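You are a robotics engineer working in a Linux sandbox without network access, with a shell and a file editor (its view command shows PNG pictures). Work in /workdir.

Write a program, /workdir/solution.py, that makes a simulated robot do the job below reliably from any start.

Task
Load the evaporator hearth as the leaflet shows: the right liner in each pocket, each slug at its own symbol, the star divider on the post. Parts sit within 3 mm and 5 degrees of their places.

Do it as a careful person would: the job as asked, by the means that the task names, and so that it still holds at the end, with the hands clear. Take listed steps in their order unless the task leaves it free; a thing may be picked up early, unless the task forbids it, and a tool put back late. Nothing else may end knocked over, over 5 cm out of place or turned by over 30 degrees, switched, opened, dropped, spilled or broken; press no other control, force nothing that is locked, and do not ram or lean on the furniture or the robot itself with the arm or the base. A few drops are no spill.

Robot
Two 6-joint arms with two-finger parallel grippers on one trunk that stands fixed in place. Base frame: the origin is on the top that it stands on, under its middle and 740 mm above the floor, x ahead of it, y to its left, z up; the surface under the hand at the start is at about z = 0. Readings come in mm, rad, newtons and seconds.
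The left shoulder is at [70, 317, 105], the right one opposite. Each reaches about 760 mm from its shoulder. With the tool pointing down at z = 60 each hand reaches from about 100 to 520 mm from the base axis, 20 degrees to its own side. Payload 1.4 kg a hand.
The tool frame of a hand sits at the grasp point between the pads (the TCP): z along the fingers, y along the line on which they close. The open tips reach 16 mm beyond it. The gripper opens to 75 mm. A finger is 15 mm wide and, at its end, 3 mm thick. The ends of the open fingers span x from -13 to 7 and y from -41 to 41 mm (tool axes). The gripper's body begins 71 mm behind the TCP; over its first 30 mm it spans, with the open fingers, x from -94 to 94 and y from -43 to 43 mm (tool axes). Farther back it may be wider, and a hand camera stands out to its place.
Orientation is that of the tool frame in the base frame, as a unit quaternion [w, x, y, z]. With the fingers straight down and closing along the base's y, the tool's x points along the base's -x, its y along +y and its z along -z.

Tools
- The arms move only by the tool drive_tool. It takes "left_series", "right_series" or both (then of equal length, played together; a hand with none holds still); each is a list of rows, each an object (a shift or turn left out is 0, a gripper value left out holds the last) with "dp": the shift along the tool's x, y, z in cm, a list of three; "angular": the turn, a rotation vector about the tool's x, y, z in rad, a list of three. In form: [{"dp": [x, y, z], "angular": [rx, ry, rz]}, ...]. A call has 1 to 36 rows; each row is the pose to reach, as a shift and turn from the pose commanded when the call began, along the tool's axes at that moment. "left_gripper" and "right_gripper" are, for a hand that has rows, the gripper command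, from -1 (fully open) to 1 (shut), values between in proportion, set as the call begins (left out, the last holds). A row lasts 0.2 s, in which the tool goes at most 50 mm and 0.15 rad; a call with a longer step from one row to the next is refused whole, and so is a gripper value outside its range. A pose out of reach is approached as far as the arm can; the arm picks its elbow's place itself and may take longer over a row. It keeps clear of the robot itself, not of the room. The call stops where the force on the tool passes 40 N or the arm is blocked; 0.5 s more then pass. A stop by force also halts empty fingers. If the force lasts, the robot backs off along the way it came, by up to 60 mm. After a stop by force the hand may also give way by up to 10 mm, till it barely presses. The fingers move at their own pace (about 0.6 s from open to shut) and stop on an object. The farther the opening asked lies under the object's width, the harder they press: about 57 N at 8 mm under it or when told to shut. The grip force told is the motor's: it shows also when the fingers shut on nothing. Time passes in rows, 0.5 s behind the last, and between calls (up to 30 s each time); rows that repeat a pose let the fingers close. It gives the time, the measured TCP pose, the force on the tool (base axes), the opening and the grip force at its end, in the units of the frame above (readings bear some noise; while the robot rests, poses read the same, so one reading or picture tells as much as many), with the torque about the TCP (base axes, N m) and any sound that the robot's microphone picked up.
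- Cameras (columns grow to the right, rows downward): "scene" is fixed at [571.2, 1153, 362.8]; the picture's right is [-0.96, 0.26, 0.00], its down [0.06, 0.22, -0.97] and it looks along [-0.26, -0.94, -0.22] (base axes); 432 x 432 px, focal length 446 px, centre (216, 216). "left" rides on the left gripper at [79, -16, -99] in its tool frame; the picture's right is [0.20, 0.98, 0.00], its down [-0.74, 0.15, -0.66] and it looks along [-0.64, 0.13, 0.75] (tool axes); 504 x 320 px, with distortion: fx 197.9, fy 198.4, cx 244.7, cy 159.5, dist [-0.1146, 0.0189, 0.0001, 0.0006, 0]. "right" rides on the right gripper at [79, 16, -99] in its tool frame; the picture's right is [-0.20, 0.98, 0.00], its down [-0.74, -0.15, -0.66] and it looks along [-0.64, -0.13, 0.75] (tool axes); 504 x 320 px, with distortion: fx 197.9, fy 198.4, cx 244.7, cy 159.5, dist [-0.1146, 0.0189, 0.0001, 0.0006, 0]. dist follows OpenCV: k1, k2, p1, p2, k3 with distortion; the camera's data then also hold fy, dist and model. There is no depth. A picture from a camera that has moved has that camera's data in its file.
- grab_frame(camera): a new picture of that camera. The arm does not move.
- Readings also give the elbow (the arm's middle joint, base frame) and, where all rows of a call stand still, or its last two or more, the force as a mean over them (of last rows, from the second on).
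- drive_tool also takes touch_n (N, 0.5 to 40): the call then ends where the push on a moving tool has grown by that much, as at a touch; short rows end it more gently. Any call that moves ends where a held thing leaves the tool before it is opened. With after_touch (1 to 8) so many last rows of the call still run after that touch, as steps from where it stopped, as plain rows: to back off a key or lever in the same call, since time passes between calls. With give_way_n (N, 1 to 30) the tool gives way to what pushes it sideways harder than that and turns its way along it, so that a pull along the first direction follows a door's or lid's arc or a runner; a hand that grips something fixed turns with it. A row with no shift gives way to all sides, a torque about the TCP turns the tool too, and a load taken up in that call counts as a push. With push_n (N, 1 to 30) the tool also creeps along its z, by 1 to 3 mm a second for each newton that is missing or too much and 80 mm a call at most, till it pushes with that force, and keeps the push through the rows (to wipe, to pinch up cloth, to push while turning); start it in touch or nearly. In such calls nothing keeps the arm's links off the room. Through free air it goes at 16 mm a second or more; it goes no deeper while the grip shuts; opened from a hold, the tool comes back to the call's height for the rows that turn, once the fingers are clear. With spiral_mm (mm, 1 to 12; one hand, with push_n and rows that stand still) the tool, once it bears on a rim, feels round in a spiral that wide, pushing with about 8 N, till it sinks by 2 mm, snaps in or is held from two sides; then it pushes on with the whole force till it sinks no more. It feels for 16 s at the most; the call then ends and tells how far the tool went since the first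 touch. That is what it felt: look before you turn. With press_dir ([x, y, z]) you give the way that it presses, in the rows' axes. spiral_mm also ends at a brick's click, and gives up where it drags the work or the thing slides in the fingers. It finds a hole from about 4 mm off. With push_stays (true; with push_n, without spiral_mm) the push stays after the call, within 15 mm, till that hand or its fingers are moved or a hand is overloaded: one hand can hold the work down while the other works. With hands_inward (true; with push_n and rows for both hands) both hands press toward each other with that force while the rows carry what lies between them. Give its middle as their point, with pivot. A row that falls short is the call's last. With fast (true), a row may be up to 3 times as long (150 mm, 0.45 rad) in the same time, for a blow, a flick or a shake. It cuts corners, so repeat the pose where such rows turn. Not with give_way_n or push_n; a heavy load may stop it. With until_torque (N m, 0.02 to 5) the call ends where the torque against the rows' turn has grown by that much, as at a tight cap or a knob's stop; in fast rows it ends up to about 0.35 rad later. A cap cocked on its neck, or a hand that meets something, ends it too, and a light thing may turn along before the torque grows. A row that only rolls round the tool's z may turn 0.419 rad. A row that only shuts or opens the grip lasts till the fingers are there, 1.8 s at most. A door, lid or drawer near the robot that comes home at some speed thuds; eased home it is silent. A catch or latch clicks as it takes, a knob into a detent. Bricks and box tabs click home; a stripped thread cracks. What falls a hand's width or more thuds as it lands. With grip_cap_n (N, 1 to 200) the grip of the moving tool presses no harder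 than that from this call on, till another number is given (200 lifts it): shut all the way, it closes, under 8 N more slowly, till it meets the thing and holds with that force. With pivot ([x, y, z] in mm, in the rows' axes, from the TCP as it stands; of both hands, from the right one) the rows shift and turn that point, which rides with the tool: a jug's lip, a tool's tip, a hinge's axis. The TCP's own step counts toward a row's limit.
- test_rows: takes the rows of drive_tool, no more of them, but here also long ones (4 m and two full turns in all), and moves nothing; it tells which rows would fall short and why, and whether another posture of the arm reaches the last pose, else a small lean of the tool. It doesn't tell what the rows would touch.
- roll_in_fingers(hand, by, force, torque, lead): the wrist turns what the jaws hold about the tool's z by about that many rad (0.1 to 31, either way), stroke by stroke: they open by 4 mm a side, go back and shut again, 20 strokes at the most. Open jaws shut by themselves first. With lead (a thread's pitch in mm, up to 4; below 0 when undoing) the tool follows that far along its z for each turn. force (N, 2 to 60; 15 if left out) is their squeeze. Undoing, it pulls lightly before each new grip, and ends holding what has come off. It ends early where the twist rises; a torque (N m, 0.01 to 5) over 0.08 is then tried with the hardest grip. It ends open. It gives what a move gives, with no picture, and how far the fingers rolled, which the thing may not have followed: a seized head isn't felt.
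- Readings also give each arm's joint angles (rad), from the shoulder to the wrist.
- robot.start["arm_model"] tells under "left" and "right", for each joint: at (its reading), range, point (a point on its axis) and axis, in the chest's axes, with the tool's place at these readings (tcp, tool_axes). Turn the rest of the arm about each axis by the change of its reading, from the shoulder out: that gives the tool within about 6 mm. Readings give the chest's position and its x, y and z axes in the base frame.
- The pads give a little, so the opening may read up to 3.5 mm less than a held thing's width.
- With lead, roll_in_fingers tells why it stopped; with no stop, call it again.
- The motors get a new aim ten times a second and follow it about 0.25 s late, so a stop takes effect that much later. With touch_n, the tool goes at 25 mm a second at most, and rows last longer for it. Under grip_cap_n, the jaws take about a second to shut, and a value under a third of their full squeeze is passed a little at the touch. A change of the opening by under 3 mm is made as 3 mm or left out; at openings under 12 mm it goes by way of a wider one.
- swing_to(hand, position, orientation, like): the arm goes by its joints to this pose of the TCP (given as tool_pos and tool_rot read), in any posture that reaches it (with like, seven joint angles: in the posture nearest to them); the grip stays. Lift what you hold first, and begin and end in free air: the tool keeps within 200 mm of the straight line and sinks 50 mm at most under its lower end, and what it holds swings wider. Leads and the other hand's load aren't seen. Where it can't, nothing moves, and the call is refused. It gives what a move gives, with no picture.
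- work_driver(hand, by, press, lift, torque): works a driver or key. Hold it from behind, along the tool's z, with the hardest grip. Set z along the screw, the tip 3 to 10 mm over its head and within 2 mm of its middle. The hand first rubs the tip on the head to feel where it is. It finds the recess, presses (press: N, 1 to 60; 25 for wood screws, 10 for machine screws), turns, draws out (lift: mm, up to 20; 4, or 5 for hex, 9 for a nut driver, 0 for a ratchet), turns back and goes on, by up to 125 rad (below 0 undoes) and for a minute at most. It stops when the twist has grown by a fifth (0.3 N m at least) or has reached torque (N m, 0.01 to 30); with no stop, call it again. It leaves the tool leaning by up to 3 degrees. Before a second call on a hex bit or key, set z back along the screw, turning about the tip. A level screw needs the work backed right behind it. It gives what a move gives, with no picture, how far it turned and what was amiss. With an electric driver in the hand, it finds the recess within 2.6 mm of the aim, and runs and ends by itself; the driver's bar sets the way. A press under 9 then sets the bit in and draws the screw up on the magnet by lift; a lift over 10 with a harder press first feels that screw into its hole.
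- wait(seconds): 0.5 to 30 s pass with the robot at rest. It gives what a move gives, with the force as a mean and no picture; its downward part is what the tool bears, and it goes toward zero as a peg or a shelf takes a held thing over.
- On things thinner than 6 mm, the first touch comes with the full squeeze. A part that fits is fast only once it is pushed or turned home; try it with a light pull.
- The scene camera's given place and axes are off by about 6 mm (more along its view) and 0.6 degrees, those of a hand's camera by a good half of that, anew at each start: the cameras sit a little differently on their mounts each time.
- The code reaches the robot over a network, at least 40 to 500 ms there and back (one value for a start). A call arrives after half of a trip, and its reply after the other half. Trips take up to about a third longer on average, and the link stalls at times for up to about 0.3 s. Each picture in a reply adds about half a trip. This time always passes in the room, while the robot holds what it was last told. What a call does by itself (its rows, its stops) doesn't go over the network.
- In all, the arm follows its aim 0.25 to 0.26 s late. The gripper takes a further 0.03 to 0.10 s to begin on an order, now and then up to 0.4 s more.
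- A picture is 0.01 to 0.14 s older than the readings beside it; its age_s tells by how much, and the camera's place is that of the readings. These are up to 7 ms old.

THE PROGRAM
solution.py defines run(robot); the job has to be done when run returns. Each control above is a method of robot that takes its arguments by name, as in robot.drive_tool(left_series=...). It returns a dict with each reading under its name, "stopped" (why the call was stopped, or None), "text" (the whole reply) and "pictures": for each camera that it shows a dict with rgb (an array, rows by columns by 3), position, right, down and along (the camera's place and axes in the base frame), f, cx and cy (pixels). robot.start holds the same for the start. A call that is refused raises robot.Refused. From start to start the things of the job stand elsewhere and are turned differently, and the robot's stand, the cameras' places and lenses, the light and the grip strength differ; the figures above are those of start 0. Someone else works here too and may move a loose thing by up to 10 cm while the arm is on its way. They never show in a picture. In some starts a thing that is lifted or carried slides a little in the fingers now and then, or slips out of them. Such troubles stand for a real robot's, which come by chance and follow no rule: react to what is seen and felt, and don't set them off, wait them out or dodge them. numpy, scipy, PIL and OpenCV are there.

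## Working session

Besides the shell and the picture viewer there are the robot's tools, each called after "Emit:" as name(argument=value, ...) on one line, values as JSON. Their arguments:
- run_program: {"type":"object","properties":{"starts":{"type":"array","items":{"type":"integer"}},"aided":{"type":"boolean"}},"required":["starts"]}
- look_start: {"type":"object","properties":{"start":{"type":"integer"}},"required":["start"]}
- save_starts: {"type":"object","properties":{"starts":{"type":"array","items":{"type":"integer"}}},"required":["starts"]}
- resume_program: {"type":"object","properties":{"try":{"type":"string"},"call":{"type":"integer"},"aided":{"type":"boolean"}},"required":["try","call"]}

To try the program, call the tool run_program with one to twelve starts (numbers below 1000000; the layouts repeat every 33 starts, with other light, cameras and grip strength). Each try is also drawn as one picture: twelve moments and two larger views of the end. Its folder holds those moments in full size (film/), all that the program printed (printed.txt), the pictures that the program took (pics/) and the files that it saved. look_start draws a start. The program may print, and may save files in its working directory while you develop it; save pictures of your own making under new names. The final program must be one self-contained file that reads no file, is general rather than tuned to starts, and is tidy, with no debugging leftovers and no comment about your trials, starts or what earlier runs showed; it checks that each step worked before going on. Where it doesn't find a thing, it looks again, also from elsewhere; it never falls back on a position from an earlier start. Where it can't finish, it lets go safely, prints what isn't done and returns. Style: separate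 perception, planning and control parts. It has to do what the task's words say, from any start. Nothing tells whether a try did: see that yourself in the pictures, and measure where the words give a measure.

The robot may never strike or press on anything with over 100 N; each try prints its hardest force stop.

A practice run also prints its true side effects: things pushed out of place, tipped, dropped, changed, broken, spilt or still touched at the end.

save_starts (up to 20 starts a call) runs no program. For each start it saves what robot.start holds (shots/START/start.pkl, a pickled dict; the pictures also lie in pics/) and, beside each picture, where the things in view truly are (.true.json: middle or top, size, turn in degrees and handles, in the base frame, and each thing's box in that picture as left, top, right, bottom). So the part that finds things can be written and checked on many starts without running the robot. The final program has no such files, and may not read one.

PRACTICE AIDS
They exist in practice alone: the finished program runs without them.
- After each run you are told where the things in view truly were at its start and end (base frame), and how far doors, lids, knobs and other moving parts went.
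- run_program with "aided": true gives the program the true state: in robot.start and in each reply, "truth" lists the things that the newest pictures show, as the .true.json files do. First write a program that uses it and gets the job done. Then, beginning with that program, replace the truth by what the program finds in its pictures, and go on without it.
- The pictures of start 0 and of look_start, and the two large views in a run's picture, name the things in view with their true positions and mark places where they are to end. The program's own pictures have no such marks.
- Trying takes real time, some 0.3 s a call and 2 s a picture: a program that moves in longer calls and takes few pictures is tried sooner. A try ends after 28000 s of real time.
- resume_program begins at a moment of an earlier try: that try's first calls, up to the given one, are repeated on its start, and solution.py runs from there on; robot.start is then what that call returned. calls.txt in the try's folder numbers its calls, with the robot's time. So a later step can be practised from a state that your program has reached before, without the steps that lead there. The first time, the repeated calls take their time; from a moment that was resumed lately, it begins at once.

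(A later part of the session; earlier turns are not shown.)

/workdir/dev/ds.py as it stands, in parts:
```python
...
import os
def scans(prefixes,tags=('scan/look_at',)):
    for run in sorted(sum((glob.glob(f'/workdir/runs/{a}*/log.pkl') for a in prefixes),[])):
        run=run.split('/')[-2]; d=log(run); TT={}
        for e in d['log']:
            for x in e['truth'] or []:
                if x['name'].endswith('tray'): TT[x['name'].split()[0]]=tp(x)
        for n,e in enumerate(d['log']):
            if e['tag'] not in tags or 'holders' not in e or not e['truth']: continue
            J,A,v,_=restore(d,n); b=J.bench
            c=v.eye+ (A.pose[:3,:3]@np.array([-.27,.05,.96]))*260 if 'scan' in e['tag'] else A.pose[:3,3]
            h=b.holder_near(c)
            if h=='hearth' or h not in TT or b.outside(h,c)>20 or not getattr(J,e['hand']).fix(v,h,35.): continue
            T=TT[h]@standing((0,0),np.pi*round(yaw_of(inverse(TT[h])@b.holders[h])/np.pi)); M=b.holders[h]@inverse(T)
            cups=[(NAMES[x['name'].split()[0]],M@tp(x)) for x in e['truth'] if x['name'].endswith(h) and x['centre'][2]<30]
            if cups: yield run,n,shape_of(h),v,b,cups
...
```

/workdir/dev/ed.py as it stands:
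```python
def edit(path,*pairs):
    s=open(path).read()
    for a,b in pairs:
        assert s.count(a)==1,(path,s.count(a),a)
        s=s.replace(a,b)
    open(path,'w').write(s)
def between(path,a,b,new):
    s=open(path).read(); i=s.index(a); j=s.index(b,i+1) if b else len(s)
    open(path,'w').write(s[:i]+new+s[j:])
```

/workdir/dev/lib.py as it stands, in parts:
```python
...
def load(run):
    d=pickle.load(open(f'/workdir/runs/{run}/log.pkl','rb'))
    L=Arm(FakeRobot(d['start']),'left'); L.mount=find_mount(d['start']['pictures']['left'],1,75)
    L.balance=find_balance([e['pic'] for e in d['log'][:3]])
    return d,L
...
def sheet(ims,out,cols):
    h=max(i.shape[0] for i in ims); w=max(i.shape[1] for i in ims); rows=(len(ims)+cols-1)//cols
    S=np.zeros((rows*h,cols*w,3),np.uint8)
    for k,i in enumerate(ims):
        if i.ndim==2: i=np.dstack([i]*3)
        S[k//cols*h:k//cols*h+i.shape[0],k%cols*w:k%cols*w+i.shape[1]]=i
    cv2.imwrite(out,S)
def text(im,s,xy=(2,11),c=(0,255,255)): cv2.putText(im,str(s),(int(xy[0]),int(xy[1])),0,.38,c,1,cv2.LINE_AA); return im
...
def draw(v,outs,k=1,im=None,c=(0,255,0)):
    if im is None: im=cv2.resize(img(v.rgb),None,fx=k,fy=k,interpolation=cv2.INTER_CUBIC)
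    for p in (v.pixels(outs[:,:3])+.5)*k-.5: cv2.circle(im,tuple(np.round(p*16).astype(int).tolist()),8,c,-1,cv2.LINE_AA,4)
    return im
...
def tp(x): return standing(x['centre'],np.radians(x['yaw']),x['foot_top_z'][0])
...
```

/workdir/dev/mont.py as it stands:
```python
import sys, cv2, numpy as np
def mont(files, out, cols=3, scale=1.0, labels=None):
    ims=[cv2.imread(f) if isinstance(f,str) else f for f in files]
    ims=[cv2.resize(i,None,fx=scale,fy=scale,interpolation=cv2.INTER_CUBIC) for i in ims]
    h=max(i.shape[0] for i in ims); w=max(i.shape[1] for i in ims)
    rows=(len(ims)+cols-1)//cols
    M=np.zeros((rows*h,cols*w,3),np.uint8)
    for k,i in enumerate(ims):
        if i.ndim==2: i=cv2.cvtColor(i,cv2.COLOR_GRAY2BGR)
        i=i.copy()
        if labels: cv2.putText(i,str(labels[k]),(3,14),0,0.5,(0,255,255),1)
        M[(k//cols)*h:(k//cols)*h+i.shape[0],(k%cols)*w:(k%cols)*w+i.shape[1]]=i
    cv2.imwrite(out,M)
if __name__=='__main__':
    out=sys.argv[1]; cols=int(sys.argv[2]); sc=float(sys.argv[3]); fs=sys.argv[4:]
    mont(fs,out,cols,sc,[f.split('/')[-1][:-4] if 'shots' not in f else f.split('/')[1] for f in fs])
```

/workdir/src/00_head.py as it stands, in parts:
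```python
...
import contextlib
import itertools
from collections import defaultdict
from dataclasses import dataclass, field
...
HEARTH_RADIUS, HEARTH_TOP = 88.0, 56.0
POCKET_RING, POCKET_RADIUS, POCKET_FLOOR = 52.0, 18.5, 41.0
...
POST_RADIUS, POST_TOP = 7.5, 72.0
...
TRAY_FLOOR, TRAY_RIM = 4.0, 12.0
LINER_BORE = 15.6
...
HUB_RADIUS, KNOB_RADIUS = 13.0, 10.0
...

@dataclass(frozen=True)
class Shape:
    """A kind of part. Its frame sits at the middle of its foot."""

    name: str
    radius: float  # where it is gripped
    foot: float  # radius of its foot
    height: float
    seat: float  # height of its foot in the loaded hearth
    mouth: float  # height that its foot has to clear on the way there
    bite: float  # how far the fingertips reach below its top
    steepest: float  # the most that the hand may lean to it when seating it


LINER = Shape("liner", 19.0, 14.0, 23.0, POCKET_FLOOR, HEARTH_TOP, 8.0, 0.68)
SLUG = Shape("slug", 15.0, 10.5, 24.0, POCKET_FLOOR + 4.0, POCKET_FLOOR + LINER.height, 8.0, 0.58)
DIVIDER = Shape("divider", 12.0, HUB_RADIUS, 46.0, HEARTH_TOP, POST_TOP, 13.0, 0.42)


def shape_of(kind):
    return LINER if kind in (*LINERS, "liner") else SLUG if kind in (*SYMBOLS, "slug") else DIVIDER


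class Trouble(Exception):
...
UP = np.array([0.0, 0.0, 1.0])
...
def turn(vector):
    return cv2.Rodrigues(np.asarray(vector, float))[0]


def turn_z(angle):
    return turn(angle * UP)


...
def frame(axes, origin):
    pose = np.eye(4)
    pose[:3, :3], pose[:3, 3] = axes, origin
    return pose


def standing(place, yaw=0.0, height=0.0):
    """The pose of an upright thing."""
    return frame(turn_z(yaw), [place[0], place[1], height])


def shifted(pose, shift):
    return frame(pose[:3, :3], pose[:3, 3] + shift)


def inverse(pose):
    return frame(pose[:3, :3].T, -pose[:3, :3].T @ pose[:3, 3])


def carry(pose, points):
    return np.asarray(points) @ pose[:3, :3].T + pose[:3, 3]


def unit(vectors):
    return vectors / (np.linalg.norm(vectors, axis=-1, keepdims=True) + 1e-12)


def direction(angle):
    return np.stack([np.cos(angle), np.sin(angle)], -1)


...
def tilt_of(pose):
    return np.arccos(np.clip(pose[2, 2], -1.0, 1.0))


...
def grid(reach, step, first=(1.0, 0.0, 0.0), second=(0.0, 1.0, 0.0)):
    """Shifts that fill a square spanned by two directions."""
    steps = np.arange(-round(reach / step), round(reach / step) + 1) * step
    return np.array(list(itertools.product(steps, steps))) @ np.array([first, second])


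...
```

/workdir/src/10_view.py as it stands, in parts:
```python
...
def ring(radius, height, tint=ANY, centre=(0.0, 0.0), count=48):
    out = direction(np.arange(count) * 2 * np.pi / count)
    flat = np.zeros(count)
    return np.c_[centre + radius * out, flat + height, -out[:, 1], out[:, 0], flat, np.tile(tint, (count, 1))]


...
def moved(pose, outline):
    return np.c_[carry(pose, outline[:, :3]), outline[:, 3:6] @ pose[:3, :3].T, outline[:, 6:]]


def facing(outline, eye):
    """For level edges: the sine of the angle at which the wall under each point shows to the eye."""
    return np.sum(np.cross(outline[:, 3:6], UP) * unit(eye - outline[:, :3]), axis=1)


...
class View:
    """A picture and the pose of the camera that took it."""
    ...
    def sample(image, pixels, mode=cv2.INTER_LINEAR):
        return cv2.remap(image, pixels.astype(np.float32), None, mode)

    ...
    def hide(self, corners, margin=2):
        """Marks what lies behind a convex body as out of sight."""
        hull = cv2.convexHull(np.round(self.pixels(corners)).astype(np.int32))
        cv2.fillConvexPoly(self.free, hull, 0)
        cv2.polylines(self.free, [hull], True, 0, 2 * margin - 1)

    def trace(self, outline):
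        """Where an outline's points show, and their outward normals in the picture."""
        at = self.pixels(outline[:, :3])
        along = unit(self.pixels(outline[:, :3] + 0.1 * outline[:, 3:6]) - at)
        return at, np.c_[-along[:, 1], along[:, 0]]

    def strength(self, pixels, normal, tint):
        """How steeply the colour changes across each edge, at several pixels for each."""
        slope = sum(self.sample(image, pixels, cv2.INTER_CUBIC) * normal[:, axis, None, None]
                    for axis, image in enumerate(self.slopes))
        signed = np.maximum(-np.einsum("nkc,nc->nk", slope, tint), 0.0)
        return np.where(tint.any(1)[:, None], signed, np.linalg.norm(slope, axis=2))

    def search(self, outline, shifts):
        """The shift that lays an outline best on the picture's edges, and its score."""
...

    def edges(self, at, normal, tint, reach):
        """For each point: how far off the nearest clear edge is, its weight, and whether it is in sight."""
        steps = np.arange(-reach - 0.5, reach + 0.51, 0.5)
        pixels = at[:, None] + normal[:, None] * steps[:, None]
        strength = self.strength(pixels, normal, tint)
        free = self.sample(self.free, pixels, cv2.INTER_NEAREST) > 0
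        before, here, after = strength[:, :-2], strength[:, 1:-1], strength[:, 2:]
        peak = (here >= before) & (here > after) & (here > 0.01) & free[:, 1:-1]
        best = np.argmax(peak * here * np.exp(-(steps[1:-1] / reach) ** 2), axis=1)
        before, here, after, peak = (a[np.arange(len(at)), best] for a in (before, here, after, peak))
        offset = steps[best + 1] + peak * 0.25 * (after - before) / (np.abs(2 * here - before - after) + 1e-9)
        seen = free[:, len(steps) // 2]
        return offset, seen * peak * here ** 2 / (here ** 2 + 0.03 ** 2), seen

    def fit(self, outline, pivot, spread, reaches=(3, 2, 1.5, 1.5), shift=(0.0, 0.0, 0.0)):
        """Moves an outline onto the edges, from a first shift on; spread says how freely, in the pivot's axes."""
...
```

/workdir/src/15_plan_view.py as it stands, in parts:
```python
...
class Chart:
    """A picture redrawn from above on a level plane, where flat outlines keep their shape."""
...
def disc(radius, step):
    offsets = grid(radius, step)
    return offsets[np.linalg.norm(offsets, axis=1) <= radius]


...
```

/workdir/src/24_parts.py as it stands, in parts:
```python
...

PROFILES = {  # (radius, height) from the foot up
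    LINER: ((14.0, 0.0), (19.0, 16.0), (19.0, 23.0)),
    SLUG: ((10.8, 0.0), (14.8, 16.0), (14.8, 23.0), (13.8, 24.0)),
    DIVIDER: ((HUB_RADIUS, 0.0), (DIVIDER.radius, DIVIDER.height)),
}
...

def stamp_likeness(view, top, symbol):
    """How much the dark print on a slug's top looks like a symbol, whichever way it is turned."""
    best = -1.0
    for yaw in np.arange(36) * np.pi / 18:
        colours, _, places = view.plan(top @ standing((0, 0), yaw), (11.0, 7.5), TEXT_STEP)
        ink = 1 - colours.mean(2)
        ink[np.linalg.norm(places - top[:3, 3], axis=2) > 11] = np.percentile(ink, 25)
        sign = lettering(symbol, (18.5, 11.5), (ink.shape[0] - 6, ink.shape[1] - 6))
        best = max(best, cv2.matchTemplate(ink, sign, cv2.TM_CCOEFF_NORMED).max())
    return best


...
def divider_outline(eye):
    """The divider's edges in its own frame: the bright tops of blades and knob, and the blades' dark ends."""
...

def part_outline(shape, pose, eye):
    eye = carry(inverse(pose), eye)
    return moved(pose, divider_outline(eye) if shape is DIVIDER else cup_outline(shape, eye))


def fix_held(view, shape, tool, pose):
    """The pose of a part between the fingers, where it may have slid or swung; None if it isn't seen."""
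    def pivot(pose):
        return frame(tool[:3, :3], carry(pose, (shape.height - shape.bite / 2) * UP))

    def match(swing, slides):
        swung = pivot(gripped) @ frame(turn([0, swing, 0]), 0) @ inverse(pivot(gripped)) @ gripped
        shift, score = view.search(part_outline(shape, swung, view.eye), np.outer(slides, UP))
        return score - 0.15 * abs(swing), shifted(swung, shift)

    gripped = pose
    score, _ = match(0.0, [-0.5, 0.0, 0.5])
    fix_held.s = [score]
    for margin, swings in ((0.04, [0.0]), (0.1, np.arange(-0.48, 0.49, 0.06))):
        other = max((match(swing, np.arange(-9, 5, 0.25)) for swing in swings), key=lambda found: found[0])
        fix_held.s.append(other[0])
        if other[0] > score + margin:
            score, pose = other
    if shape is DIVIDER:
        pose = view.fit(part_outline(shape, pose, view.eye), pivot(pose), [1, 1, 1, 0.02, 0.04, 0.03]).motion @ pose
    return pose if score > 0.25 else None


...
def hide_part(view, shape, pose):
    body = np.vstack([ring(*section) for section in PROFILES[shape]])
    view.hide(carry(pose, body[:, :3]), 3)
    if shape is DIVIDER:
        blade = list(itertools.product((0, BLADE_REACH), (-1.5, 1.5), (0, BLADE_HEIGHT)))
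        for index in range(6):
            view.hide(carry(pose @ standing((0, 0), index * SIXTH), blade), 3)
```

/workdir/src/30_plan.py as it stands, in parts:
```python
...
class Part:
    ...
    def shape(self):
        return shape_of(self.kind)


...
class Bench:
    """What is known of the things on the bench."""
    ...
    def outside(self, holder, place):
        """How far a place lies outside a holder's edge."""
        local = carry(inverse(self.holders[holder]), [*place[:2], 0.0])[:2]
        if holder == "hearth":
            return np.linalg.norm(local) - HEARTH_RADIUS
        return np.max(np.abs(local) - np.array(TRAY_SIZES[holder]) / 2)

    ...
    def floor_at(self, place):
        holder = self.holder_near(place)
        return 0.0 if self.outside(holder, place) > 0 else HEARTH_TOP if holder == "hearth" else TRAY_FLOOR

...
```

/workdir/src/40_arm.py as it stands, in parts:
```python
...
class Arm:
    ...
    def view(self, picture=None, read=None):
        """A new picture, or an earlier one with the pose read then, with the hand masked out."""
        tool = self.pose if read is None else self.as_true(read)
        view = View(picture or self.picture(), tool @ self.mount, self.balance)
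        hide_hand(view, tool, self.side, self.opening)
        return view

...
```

View /workdir/view/a.png

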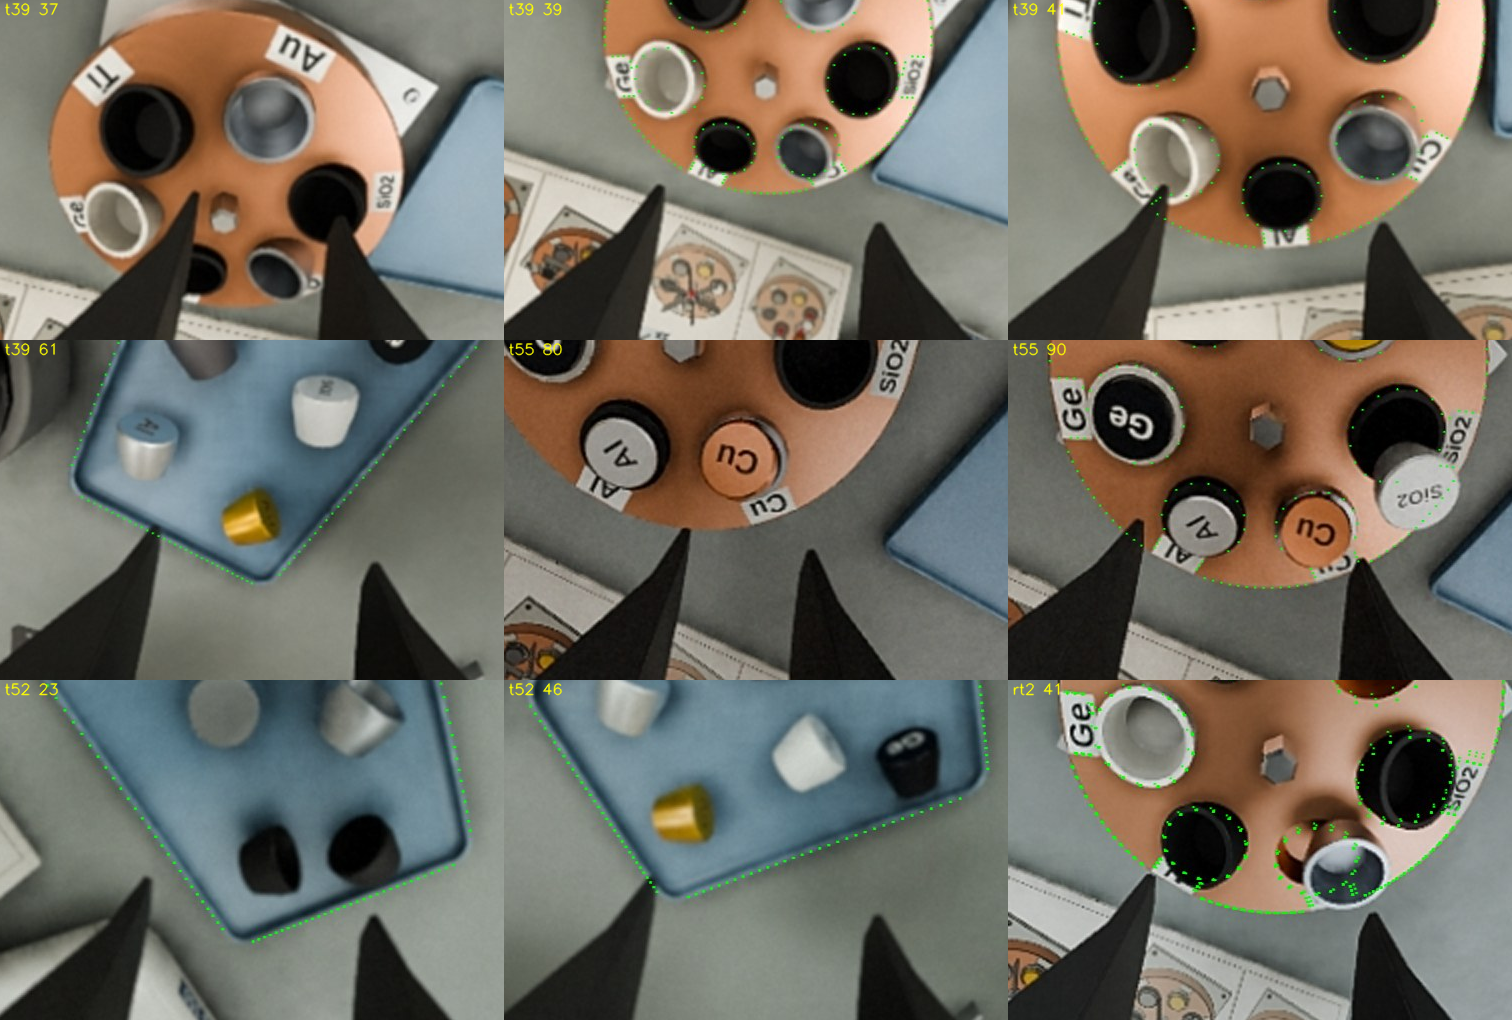

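```bash
cd /workdir && cat > /tmp/e.py <<'EOF'
import sys; sys.path.insert(0,'dev')
from ed import *
between('src/00_head.py','@dataclass(frozen=True)','def shape_of','''@dataclass(frozen=True)
class Shape:
    """A kind of part. Its frame sits at the middle of its foot."""

    name: str
    radius: float  # where it is gripped
    height: float
    profile: tuple  # (radius, height) from the foot up
    seat: float  # height of its foot in the loaded hearth
    mouth: float  # height that its foot has to clear on the way there
    bite: float  # how far the fingertips reach below its top
    steepest: float  # the most that the hand may lean to it when seating it


LINER = Shape("liner", 19.0, 23.0, ((14.0, 0.0), (19.0, 16.0), (19.0, 23.0)),
              seat=POCKET_FLOOR, mouth=HEARTH_TOP, bite=8.0, steepest=0.68)
SLUG = Shape("slug", 15.0, 24.0, ((10.8, 0.0), (14.8, 16.0), (14.8, 23.0), (13.8, 24.0)),
             seat=POCKET_FLOOR + 4.0, mouth=POCKET_FLOOR + LINER.height, bite=8.0, steepest=0.58)
DIVIDER = Shape("star", 12.0, 46.0, ((HUB_RADIUS, 0.0), (12.0, 46.0)),
                seat=HEARTH_TOP, mouth=POST_TOP, bite=13.0, steepest=0.42)


''')
between('src/24_parts.py','PROFILES = {','def stamp_likeness','''LYING = 1.35  # the tilt of a liner or slug that lies on its side


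@functools.cache
def body_of(shape):
    return np.vstack([ring(*section)[:, :3] for section in shape.profile])


def middle_of(shape, pose):
    return carry(pose, shape.height / 2 * UP)


def tipped(shape, middle, tilt, heading):
    """The pose of a part whose top leans toward a heading."""
    axes = turn_z(heading) @ turn([0.0, tilt, 0.0])
    return frame(axes, middle - shape.height / 2 * axes[:, 2])


def grounded(shape, pose, floor):
    """A part's pose, raised or lowered till it touches a level floor."""
    return shifted(pose, (floor - carry(pose, body_of(shape))[:, 2].min()) * UP)


def silhouette(shape, eye):
    points = body_of(shape)
    sight = unit(shape.height / 2 * UP - eye)
    flat = (points - eye) @ np.linalg.svd(sight[None])[2][1:].T / ((points - eye) @ sight)[:, None]
    hull = points[cv2.convexHull(flat.astype(np.float32), returnPoints=False)[:, 0]]
    sides = np.roll(hull, -1, 0) - hull
    counts = np.maximum(np.linalg.norm(sides, axis=1) // 3, 1).astype(int)
    index, share = np.repeat(np.arange(len(hull)), counts), np.concatenate([np.arange(1, n + 1) / (n + 1) for n in counts])
    return np.c_[hull[index] + share[:, None] * sides[index], unit(sides[index]), np.zeros((len(index), 3))]


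def cup_outline(shape, eye):
    """A liner's or a slug's edges in its own frame."""
    pieces = [silhouette(shape, eye)]
    if not 0 < eye[2] < shape.height:
        end = ring(*shape.profile[2 if eye[2] > 0 else 0])
        pieces.append(end[facing(end, eye) > 0])
    if eye[2] > shape.height and shape is LINER:
        pieces.append(ring(LINER_BORE, shape.height))
    return np.vstack(pieces)


def part_outline(shape, pose, eye):
    eye = carry(inverse(pose), eye)
    return moved(pose, divider_outline(eye) if shape is DIVIDER else cup_outline(shape, eye))


def cup_likeness(view, shape, pose, brim=-np.inf):
    """How well a liner or slug shows above a height (1 at best): clear edges, and an end face of one colour."""
    outline = part_outline(shape, pose, view.eye)
    whole = view.clarity(outline[outline[:, 2] > brim])
    elevation = unit(view.eye - middle_of(shape, pose)) @ pose[:3, 2]
    if abs(elevation) < 0.4:
        return whole
    radius, height = shape.profile[2 if elevation > 0 else 0]
    colours, seen = view.colours(carry(pose, ring(radius - (1.7 if shape is LINER else 2.8), height)[None, :, :3]))
    if not seen.any():
        return whole
    face = np.median(colours[seen], axis=0)
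    mottle = np.linalg.norm(colours[seen] - face, axis=1).mean() / (np.linalg.norm(face) + 0.5)
    return (whole + view.clarity(moved(pose, ring(radius, height)))) / 2 - mottle


def fix_cup(view, shape, pose, slack):
    """The likeness and the pose of a liner or slug that rests near a given pose."""
    for reach in (slack, 0.0):
        outline = part_outline(shape, pose, view.eye)
        pose = shifted(pose, view.search(outline, grid(reach, 1.0))[0])
    spin = 1e-5 + 0.2 * np.sin(tilt_of(pose))
    pose = view.fit(outline, frame(np.eye(3), middle_of(shape, pose)), [3, 3, 1e-3, 1e-5, 1e-5, spin], (2, 1.5, 1.5)).motion @ pose
    return cup_likeness(view, shape, pose), pose


def fix_fallen(view, shape, place, floor):
    """The likeness and the pose of a liner or slug that lies on its side or on its top near a place."""
    poses = [grounded(shape, tipped(shape, place, LYING, heading), floor) for heading in np.arange(18) * np.pi / 9]
    rough = [(*view.search(part_outline(shape, pose, view.eye), grid(14, 2.0)), pose) for pose in poses]
    fits = [fix_cup(view, shape, shifted(pose, shift), 2.0) for shift, _, pose in sorted(rough, key=lambda found: -found[1])[:4]]
    fits.append(fix_cup(view, shape, grounded(shape, tipped(shape, place, np.pi, 0.0), floor), 14.0))
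    return max(fits, key=lambda fit: fit[0])


def spot_cups(view, shape, middle, reach, floor_at):
    """The likenesses and the poses of the liners or slugs in a tray or on the bench, the clearest first."""
    chart = Chart(view, middle, TRAY_FLOOR + shape.height, reach, 1.5)
    scores = chart.match(ring(shape.radius, 0.0, count=96))
    peaks = (scores == cv2.dilate(scores, np.ones((15, 15)))) & (scores > 0.33)
    fits = []
    for place in chart.places[peaks][np.argsort(-scores[peaks])[:24]]:
        floor = min(floor_at(place), TRAY_FLOOR)
        fits.append(fix_cup(view, shape, standing(place, 0.0, floor), 8.0))
        if all(likeness < 0.72 or np.linalg.norm(pose[:2, 3] - place[:2]) > 1.8 * shape.radius for likeness, pose in fits):
            likeness, pose = fix_fallen(view, shape, place + 10 * unit(place - view.eye), floor)
            fits.append((likeness - 0.05, pose))
    found = []
    for likeness, pose in sorted(fits, key=lambda fit: -fit[0]):
        if all(np.linalg.norm(middle_of(shape, pose) - middle_of(shape, other)) > 1.7 * shape.radius for _, other in found):
            found.append((likeness, pose))
    return found


''')
edit('src/24_parts.py',('''def part_outline(shape, pose, eye):
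    eye = carry(inverse(pose), eye)
    return moved(pose, divider_outline(eye) if shape is DIVIDER else cup_outline(shape, eye))


def fix_held''','def fix_held'),('''    body = np.vstack([ring(*section) for section in PROFILES[shape]])
    view.hide(carry(pose, body[:, :3]), 3)''','''    view.hide(carry(pose, body_of(shape)), 3)'''))
edit('src/00_head.py',('import itertools\n','import functools\nimport itertools\n'))
edit('src/10_view.py',('''    def edges(self''','''    def clarity(self, outline):
        """How well the picture's edges run along an outline (0.9 at best)."""
        return self.search(outline, np.zeros((1, 3)))[1]

    def edges(self'''))
edit('dev/ds.py',("tags=('scan/look_at',)","tags=('scan/look_at','_dev/look_at')"),("if 'scan' in e['tag']","if 'look_at' in e['tag']"),("M@tp(x))","carry(M,x['centre']),x.get('tilt',0))"))
EOF
python3 /tmp/e.py; python3 dev/ds.py 014 015 016 017 018 019 020
cat > dev/t1.py <<'EOF'
exec(open('/workdir/dev/lib.py').read())
S=pickle.load(open('/tmp/scans.pkl','rb')); T={}; t0=time.time()
for r,n,s,vd,H,cups in S:
    v=View.__new__(View); v.__dict__=vd; b=Bench(H); sh=shape_of(s); left=list(cups)
    for q,pose in spot_cups(v,sh,H[s][:2,3],220,b.floor_at):
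        if b.outside('hearth',pose[:3,3])<40: continue
        k=[c for c in cups if np.linalg.norm(c[1]-middle_of(sh,pose))<20]
        if k:
            c=k[0]; e=np.linalg.norm(c[1]-middle_of(sh,pose)); left=[x for x in left if x is not c]
            if e>5 or abs(np.degrees(tilt_of(pose))-c[2])>10: print('wrong',r,n,c[0],c[2],round(q,2),round(e,1),round(np.degrees(tilt_of(pose))))
            else: T.setdefault(f'{min(c[2],75) if c[2]<100 else 180} {c[0]}',[]).append(q)
        else: T.setdefault('false '+s,[]).append(q)
    for c in left: print('missed',r,n,c[0],c[2])
for k,x in sorted(T.items()): print(k,len(x),np.percentile(x,[0,10,50,90,99,100]))
print((time.time()-t0)/len(S))
EOF
python3 dev/t1.py
```

```text
68
wrong 016_start59 1 graphite 0 0.61 2.5 180
wrong 017_start100 1 graphite 0 0.64 1.5 180
wrong 017_start100 1 graphite 0 0.62 4.1 180
wrong 017_start104 1 graphite 0 0.61 1.3 180
wrong 017_start104 11 graphite 0 0.64 1.9 180
wrong 018_start39 58 SiO2 79 0.51 3.5 180
wrong 018_start39 58 Au 79 0.45 16.6 77
wrong 018_start39 58 Al 79 0.44 15.7 77
wrong 018_start39 59 Al 79 0.36 7.7 77
wrong 018_start39 61 Au 79 0.46 18.1 77
wrong 018_start39 61 Al 79 0.39 20.0 77
wrong 018_start39 61 Al 79 0.39 11.3 77
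missed 018_start39 61 Cu 79
wrong 019_start3 1 graphite 0 0.66 1.1 180
wrong 019_start3 1 graphite 0 0.64 2.2 180
wrong 019_start3 51 Ge 0 0.51 3.4 77
missed 020_start52 21 graphite 75
wrong 020_start52 23 graphite 75 0.2 12.5 0
missed 020_start52 23 alumina 75
wrong 020_start52 43 SiO2 79 0.48 5.0 180
wrong 020_start52 43 Cu 79 0.46 2.5 180
wrong 020_start52 43 Al 79 0.42 2.3 180
wrong 020_start52 43 Au 79 0.41 15.0 77
wrong 020_start52 43 Ti 79 0.41 5.3 77
wrong 020_start52 44 Cu 79 0.44 3.8 0
wrong 020_start52 45 Al 79 0.42 16.8 77
wrong 020_start52 45 Al 79 0.31 12.1 0
wrong 020_start52 46 Al 79 0.2 5.2 0
wrong 020_start6 14 molybdenum 75 0.45 13.2 77
wrong 020_start6 17 alumina 0 0.14 13.6 0
missed 020_start6 34 Al 79
wrong 020_start6 37 Al 79 0.39 12.3 77
missed 020_start6 37 Cu 79
0 Al 21 [0.7  0.73 0.79 0.83 0.85 0.85]
0 Au 25 [0.68 0.74 0.77 0.8  0.82 0.82]
0 Cu 21 [0.65 0.66 0.78 0.8  0.81 0.81]
0 Ge 27 [0.65 0.67 0.72 0.78 0.84 0.85]
0 SiO2 25 [0.7  0.78 0.8  0.82 0.84 0.85]
0 Ti 20 [0.45 0.55 0.65 0.68 0.72 0.72]
0 alumina 23 [0.74 0.77 0.82 0.85 0.86 0.86]
0 graphite 51 [0.52 0.58 0.72 0.76 0.79 0.8 ]
0 molybdenum 57 [0.55 0.65 0.7  0.78 0.8  0.8 ]
180 molybdenum 4 [0.36 0.37 0.42 0.64 0.72 0.73]
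75 Al 4 [0.38 0.39 0.39 0.49 0.53 0.53]
75 Au 5 [0.48 0.5  0.52 0.57 0.58 0.58]
75 Cu 8 [0.51 0.51 0.55 0.61 0.64 0.64]
75 Ge 4 [0.49 0.49 0.52 0.53 0.53 0.53]
75 SiO2 6 [0.46 0.47 0.5  0.62 0.64 0.65]
75 Ti 11 [0.39 0.43 0.5  0.61 0.63 0.63]
75 alumina 3 [0.57 0.58 0.61 0.71 0.73 0.73]
75 graphite 22 [0.4  0.48 0.56 0.63 0.66 0.67]
75 molybdenum 7 [0.33 0.34 0.39 0.49 0.49 0.49]
false liner 245 [0.1  0.18 0.33 0.47 0.6  0.75]
false slug 384 [0.01 0.23 0.34 0.47 0.59 0.62]
3.4241409021265365
```

```bash
cd /workdir && cat > dev/t1.py <<'EOF'
exec(open('/workdir/dev/lib.py').read())
if len(sys.argv)>1: exec(open(sys.argv[1]).read())
S=pickle.load(open('/tmp/scans.pkl','rb')); t0=time.time()
def one(a):
    r,n,s,vd,H,cups=a; out=[]
    v=View.__new__(View); v.__dict__=vd; b=Bench(H); sh=shape_of(s)
    left=[c for c in cups if v.colours((c[1]+disc(14,4))[None])[1].mean()>.9]; vis=list(left)
    for q,pose in spot_cups(v,sh,H[s][:2,3],170,b.floor_at):
        if b.outside('hearth',pose[:3,3])<40: continue
        k=[c for c in cups if np.linalg.norm(c[1]-middle_of(sh,pose))<20]
        if k:
            c=k[0]; e=np.linalg.norm(c[1]-middle_of(sh,pose))
            if not any(x is c for x in left): continue
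            left=[x for x in left if x is not c]
            if e>5 or abs(np.degrees(tilt_of(pose))-c[2])>10: out.append(('wrong',f'{r[1:3]}/{r[9:]}/{n} {c[0][:3]} {c[2]}>{np.degrees(tilt_of(pose)):.0f} e{e:.0f} {q:.2f}'))
            else: out.append((f'{min(c[2],75) if c[2]<100 else 180} {s}',q))
        else: out.append(('false '+s,q))
    return out+[('wrong',f'{r[1:3]}/{r[9:]}/{n} {c[0][:3]} {c[2]} missed') for c in left]
cv2.setNumThreads(1)
import multiprocessing as mp
T={}
with mp.Pool(2) as p:
    for k,q in sum(p.map(one,S,2),[]): T.setdefault(k,[]).append(q)
W=T.pop('wrong',[]); print(len(W),' | '.join(W))
for k,x in sorted(T.items()): print(k,len(x),np.percentile(x,[0,10,50,90,99,100]))
print((time.time()-t0)/len(S)*2)
EOF
cat > /tmp/a.py <<'EOF'
def clarity(self, outline):
    at, normal = self.trace(outline)
    pixels = at[:, None] + normal[:, None] * np.array([-2.5, -0.6, 0, 0.6, 2.5])[:, None]
    across = self.strength(pixels, normal, outline[:, 6:])
    sharp = np.maximum(across[:, 1:4].max(1) - across[:, [0, 4]].min(1), 0) ** 2
    along = self.strength(at[:, None], normal[:, ::-1] * [1, -1], 0 * outline[:, 6:])[:, 0] ** 2
    free = self.sample(self.free, at[:, None], cv2.INTER_NEAREST)[:, 0]
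    return (free * sharp / (sharp + 8 * along + across[:, [0, 4]].max(1) ** 2 * 0.5 + 0.015 ** 2)).sum() / (free.sum() + 0.1 * len(outline))
View.clarity = clarity
def cup_likeness(view, shape, pose, brim=-np.inf):
    return view.clarity(part_outline(shape, pose, view.eye))
EOF
export OMP_NUM_THREADS=1; python3 dev/t1.py /tmp/a.py
```

```text
6 18/39/58 Al 79>180 e3 0.19 | 19/3/51 Ge 0>180 e2 0.42 | 20/52/45 Al 79>77 e5 0.26 | 20/6/15 gra 75>180 e8 0.51 | 20/6/34 Al 79>180 e3 0.19 | 20/6/36 Al 79>0 e5 0.30
0 liner 123 [0.35 0.39 0.54 0.63 0.66 0.67]
0 slug 133 [0.38 0.51 0.61 0.71 0.8  0.81]
180 liner 4 [0.29 0.29 0.31 0.51 0.59 0.6 ]
75 liner 29 [0.19 0.33 0.51 0.57 0.59 0.59]
75 slug 40 [0.26 0.3  0.45 0.55 0.62 0.62]
false liner 157 [0.08 0.12 0.19 0.42 0.53 0.69]
false slug 322 [0.02 0.14 0.24 0.34 0.45 0.52]
3.3136342343162086
```

```bash
cd /workdir && cat > /tmp/t.py <<'EOF'
exec(open('/workdir/dev/lib.py').read()); exec(open('/tmp/a.py').read())
S=pickle.load(open('/tmp/scans.pkl','rb'))
def one(a):
    r,n,s,vd,H,cups=a; out=[]
    v=View.__new__(View); v.__dict__=vd; b=Bench(H); sh=shape_of(s)
    for q,pose in spot_cups(v,sh,H[s][:2,3],170,b.floor_at):
        if b.outside('hearth',pose[:3,3])<40: continue
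        k=[c for c in cups if np.linalg.norm(c[1]-middle_of(sh,pose))<20]
        if (k and q<.42) or (not k and q>.3):
            im=draw(v,part_outline(sh,pose,v.eye)[::2],2); im=cv2.copyMakeBorder(im,70,70,70,70,0); c=(v.pixels(middle_of(sh,pose))*2).astype(int)+70
            im=im[max(c[1]-60,0):c[1]+60,max(c[0]-60,0):c[0]+60].copy()
            if im.size: out.append((bool(k),q,text(im,f'{q:.2f} {s[0]} {b.outside(s,pose[:3,3]):.0f}',c=(0,0,255))))
    return out
import multiprocessing as mp
cv2.setNumThreads(1)
with mp.Pool(2) as p: R=sum(p.map(one,S,2),[])
sheet([x[2] for x in sorted((x for x in R if not x[0]),key=lambda x:-x[1])[:48]]+[x[2] for x in sorted((x for x in R if x[0]),key=lambda x:x[1])[:36]],'/workdir/view/a.png',12)
EOF
OMP_NUM_THREADS=1 python3 /tmp/t.py
```

```text
(no output)
```

View /workdir/view/a.png

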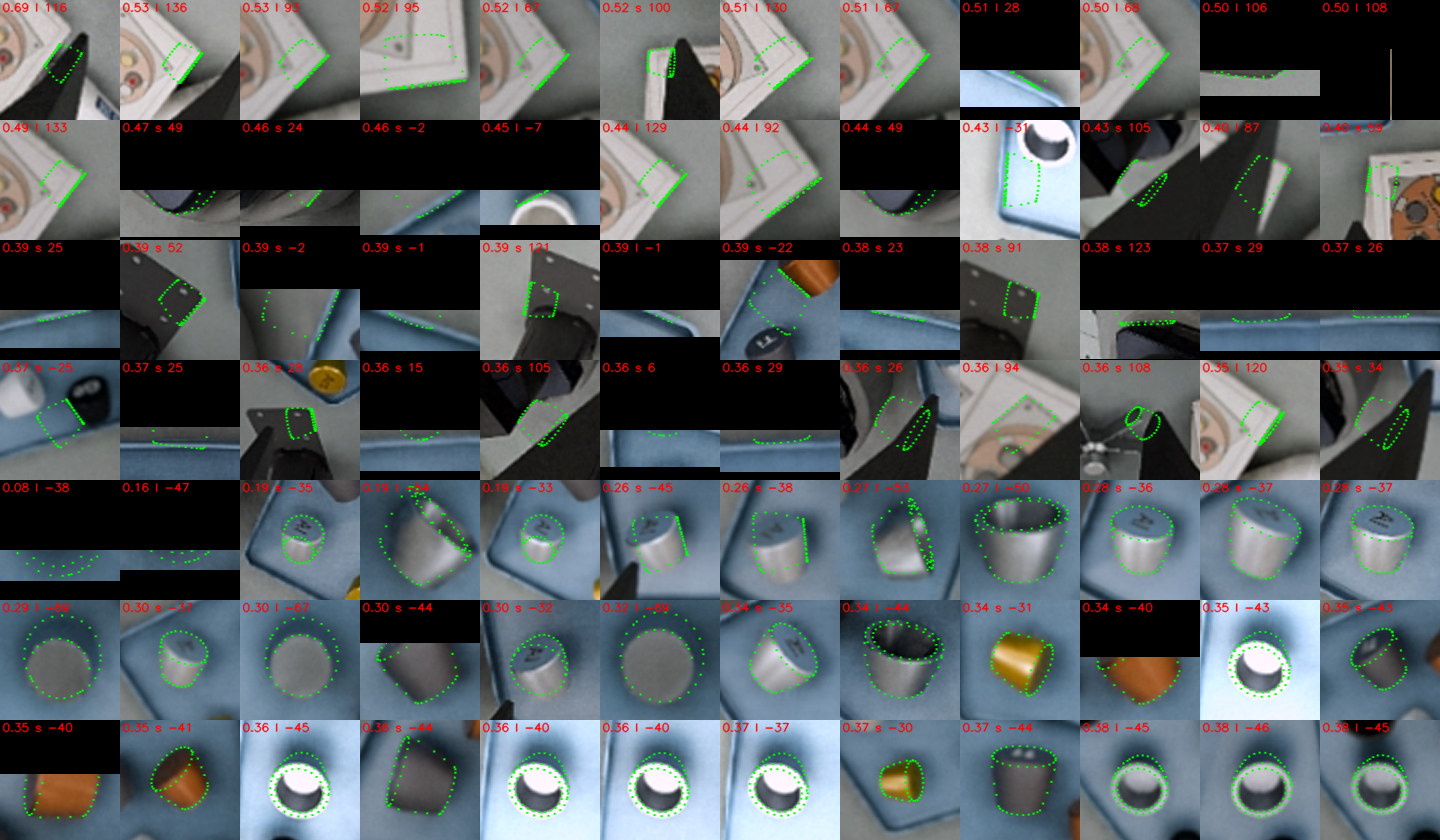

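```bash
cd /workdir && cat > /tmp/e.py <<'EOF'
import sys; sys.path.insert(0,'dev')
from ed import *
between('src/10_view.py','    def clarity(','    def edges(','''    def clarity(self, outline):
        """How well sharp edges, not soft shadows, run along an outline on all of its sides (0.8 at best)."""
        at, normal = self.trace(outline)
        pixels = at[:, None] + normal[:, None] * np.array([0, -0.6, 0.6, -2.5, 2.5])[:, None]
        on, beside = np.split(self.strength(pixels, normal, outline[:, 6:]), [3], axis=1)
        along = self.strength(at[:, None], normal[:, ::-1] * [1, -1], 0 * outline[:, 6:])[:, 0]
        sharp = np.maximum(on.max(1) - beside.min(1), 0) ** 2
        score = sharp / (sharp + 8 * along ** 2 + 0.5 * beside.max(1) ** 2 + 0.012 ** 2)
        free = self.sample(self.free, at[:, None], cv2.INTER_NEAREST)[:, 0]
        sides = np.maximum(direction(np.arange(8) * np.pi / 4) @ normal.T - 0.75, 0) * free
        return np.mean(np.sqrt(sides @ score / (sides.sum(1) + 0.1))) ** 2

''')
between('src/24_parts.py','def cup_outline(','def part_outline','''def cup_outline(shape, eye):
    """A liner's or a slug's edges in its own frame."""
    pieces = [silhouette(shape, eye)]
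    elevation = unit(eye - shape.height / 2 * UP)[2]
    if abs(elevation) > 0.25:
        end = ring(*shape.profile[2 if elevation > 0 else 0])
        pieces.append(end[facing(end, eye) > 0])
    if elevation > 0.4 and shape is LINER:
        pieces.append(ring(LINER_BORE, shape.height))
    return np.vstack(pieces)


''')
between('src/24_parts.py','def cup_likeness(','def fix_cup','')
edit('src/24_parts.py',('return cup_likeness(view, shape, pose), pose','return view.clarity(part_outline(shape, pose, view.eye)), pose'),('likeness < 0.72','likeness < 0.55'))
EOF
python3 /tmp/e.py; export OMP_NUM_THREADS=1; python3 dev/t1.py; sed -i "s#; exec(open('/tmp/a.py').read())##; s/q<.42/q<.35/; s/q>.3/q>.18/; s/:48\]/:36]/; s/x\[1\])\[:36\]\],/x[1])[:24]],/" /tmp/t.py; python3 /tmp/t.py
```

```text
11 16/44/1 mol 0>77 e6 0.48 | 16/58/49 Al 0>77 e14 0.42 | 17/105/52 Al 0>180 e13 0.44 | 18/39/42 Al 0>77 e12 0.46 | 18/39/58 Al 79>180 e3 0.19 | 19/3/51 Ge 0>180 e2 0.46 | 20/52/23 mol 180>0 e1 0.32 | 20/52/45 Al 79>77 e8 0.19 | 20/6/15 gra 75>180 e8 0.55 | 20/6/18 Al 0>180 e13 0.47 | 20/6/34 Al 79 missed
0 liner 122 [0.37 0.42 0.59 0.68 0.72 0.73]
0 slug 129 [0.39 0.51 0.63 0.76 0.86 0.87]
180 liner 3 [0.25 0.26 0.3  0.57 0.63 0.63]
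75 liner 29 [0.2  0.35 0.55 0.63 0.67 0.68]
75 slug 41 [0.26 0.33 0.48 0.63 0.69 0.69]
false liner 156 [0.04 0.11 0.18 0.26 0.39 0.41]
false slug 316 [0.01 0.05 0.16 0.27 0.31 0.35]
2.442824532003964
```

View /workdir/view/a.png

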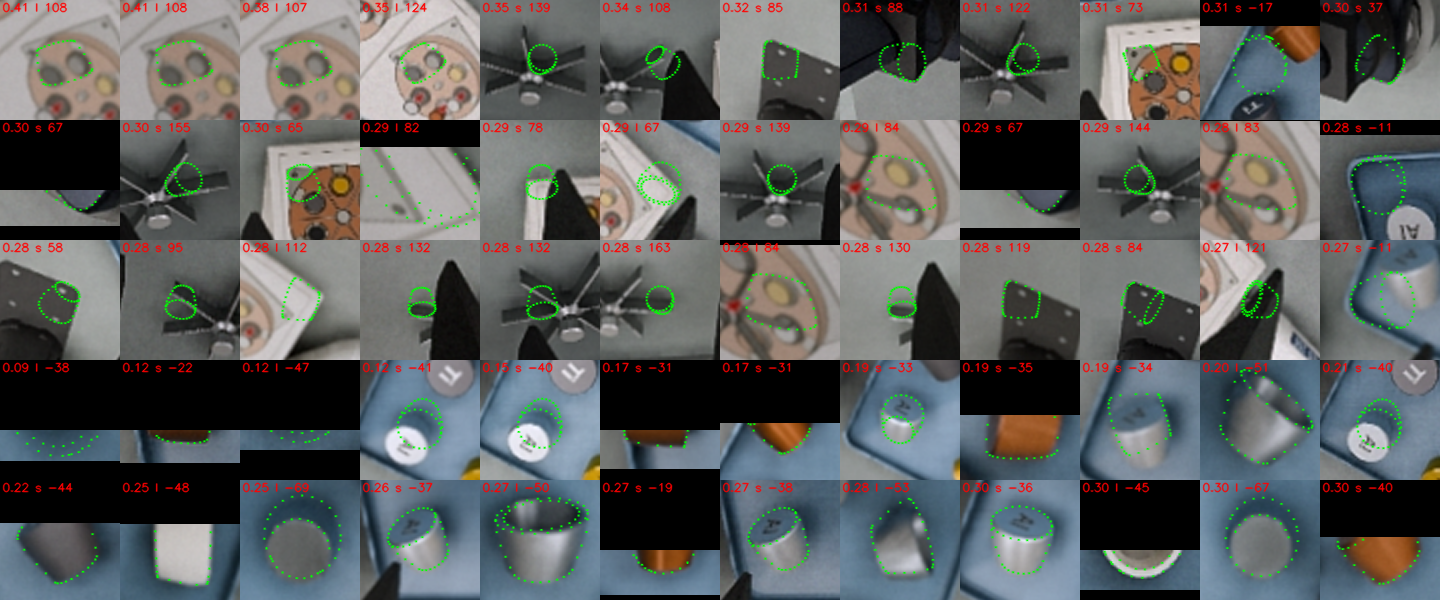

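```bash
cd /workdir && cat > /tmp/e.py <<'EOF'
import sys; sys.path.insert(0,'dev')
from ed import *
edit('src/24_parts.py',('return view.clarity(part_outline(shape, pose, view.eye)), pose','return cup_likeness(view, shape, pose), pose'),('likeness < 0.55','likeness < 0.6'),
('def fix_cup(','''def cup_likeness(view, shape, pose, brim=-np.inf):
    """How clearly a liner or slug shows above a height. Its end face counts most, as a polished wall hardly shows."""
    outline = part_outline(shape, pose, view.eye)
    whole = view.clarity(outline[outline[:, 2] > brim])
    elevation = unit(view.eye - middle_of(shape, pose)) @ pose[:3, 2]
    face = view.clarity(moved(pose, ring(*shape.profile[2 if elevation > 0 else 0])))
    return max(whole, (whole + face) / 2) if abs(elevation) > 0.4 else whole


def fix_cup('''))
EOF
python3 /tmp/e.py; export OMP_NUM_THREADS=1; python3 dev/t1.py; echo 'def fix_fallen(view, shape, place, floor): return -1,standing(place)' > /tmp/a.py; python3 dev/t1.py /tmp/a.py | sed -E 's/[0-9]+\/[0-9]+\/[0-9]+ [A-Za-z]+ [0-9]+(>0 e[0-9]+ 0\.[012][0-9]| missed) \|//g; s/ +/ /g'
```

```text
7 16/44/1 mol 0>77 e6 0.48 | 17/100/1 mol 0>180 e1 0.46 | 17/101/63 mol 0>180 e2 0.61 | 18/39/58 Al 79>180 e3 0.19 | 19/3/51 Ge 0>180 e2 0.46 | 20/6/1 mol 0>77 e12 0.45 | 20/6/34 Al 79 missed
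0 liner 119 [0.37 0.42 0.59 0.68 0.73 0.75]
0 slug 133 [0.43 0.57 0.69 0.8  0.86 0.87]
180 liner 4 [0.34 0.34 0.37 0.61 0.7  0.71]
75 liner 30 [0.2  0.35 0.57 0.64 0.67 0.68]
75 slug 42 [0.24 0.33 0.48 0.63 0.69 0.69]
false liner 156 [0.04 0.11 0.18 0.27 0.39 0.41]
false slug 314 [0.01 0.05 0.17 0.28 0.33 0.36]
2.6603600487989536
79 18/39/58 Ti 79>0 e4 0.40 | 18/39/58 SiO 79>0 e3 0.37 | 18/39/58 Au 79>0 e4 0.30 | 18/39/59 SiO 79>0 e4 0.50 | 18/39/59 Ti 79>0 e5 0.31 | 18/39/59 Au 79>0 e4 0.30 | 18/39/60 Au 79>0 e4 0.45 | 18/39/60 SiO 79>0 e4 0.41 | 18/39/60 Ti 79>0 e4 0.34 | 18/39/61 SiO 79>0 e4 0.48 | 18/39/61 Au 79>0 e4 0.34 | 19/3/51 Ge 0>0 e6 0.32 | 20/52/20 gra 75>0 e7 0.51 | 20/52/20 gra 75>0 e7 0.43 | 20/52/20 gra 75>0 e7 0.41 | 20/52/20 mol 180>0 e5 0.36 | 20/52/20 mol 75>0 e7 0.33 | 20/52/21 gra 75>0 e13 0.42 | 20/52/22 gra 75>0 e7 0.52 | 20/52/22 gra 75>0 e7 0.40 | 20/52/22 gra 75>0 e7 0.38 | 20/52/23 gra 75>0 e7 0.38 | 20/52/23 mol 180>0 e1 0.32 | 20/52/43 SiO 79>0 e3 0.50 | 20/52/43 Ge 79>0 e11 0.38 | 20/52/43 Cu 79>0 e5 0.30 | 20/52/44 Ge 79>0 e3 0.51 | 20/52/44 SiO 79>0 e2 0.38 | 20/52/44 Cu 79>0 e4 0.38 | 20/52/44 Ti 79>0 e2 0.34 | 20/52/45 SiO 79>0 e4 0.47 | 20/52/45 Au 79>0 e3 0.35 | 20/52/45 Ge 79>0 e3 0.30 | 20/52/46 SiO 79>0 e3 0.45 | 20/52/46 Ge 79>0 e4 0.41 | 20/52/46 Au 79>0 e3 0.35 | 20/6/14 gra 75>0 e7 0.56 | 20/6/14 gra 75>0 e7 0.45 | 20/6/14 gra 75>0 e9 0.44 | 20/6/14 mol 75>0 e14 0.32 | 20/6/15 gra 75>0 e13 0.39 | 20/6/15 gra 75>0 e7 0.36 | 20/6/15 mol 75>0 e7 0.35 | 20/6/16 gra 75>0 e7 0.53 | 20/6/16 gra 75>0 e7 0.48 | 20/6/16 gra 75>0 e7 0.42 | 20/6/16 mol 75>0 e7 0.34 | 20/6/17 gra 75>0 e7 0.44 | 20/6/17 gra 75>0 e7 0.36 | 20/6/17 gra 75>0 e7 0.33 | 20/6/34 Ti 79>0 e4 0.42 | 20/6/35 Ti 79>0 e2 0.37 | 20/6/37 Ti 79>0 e6 0.30 | 20/6/37 Al 79>0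 e9 0.26
0 liner 123 [0.37 0.42 0.59 0.68 0.73 0.75]
0 slug 133 [0.43 0.57 0.69 0.8 0.86 0.87]
false liner 159 [-1.05 0.1 0.16 0.24 0.29 0.3 ]
false slug 319 [-1.05 0.04 0.15 0.26 0.32 0.34]
0.3357629144892973
```

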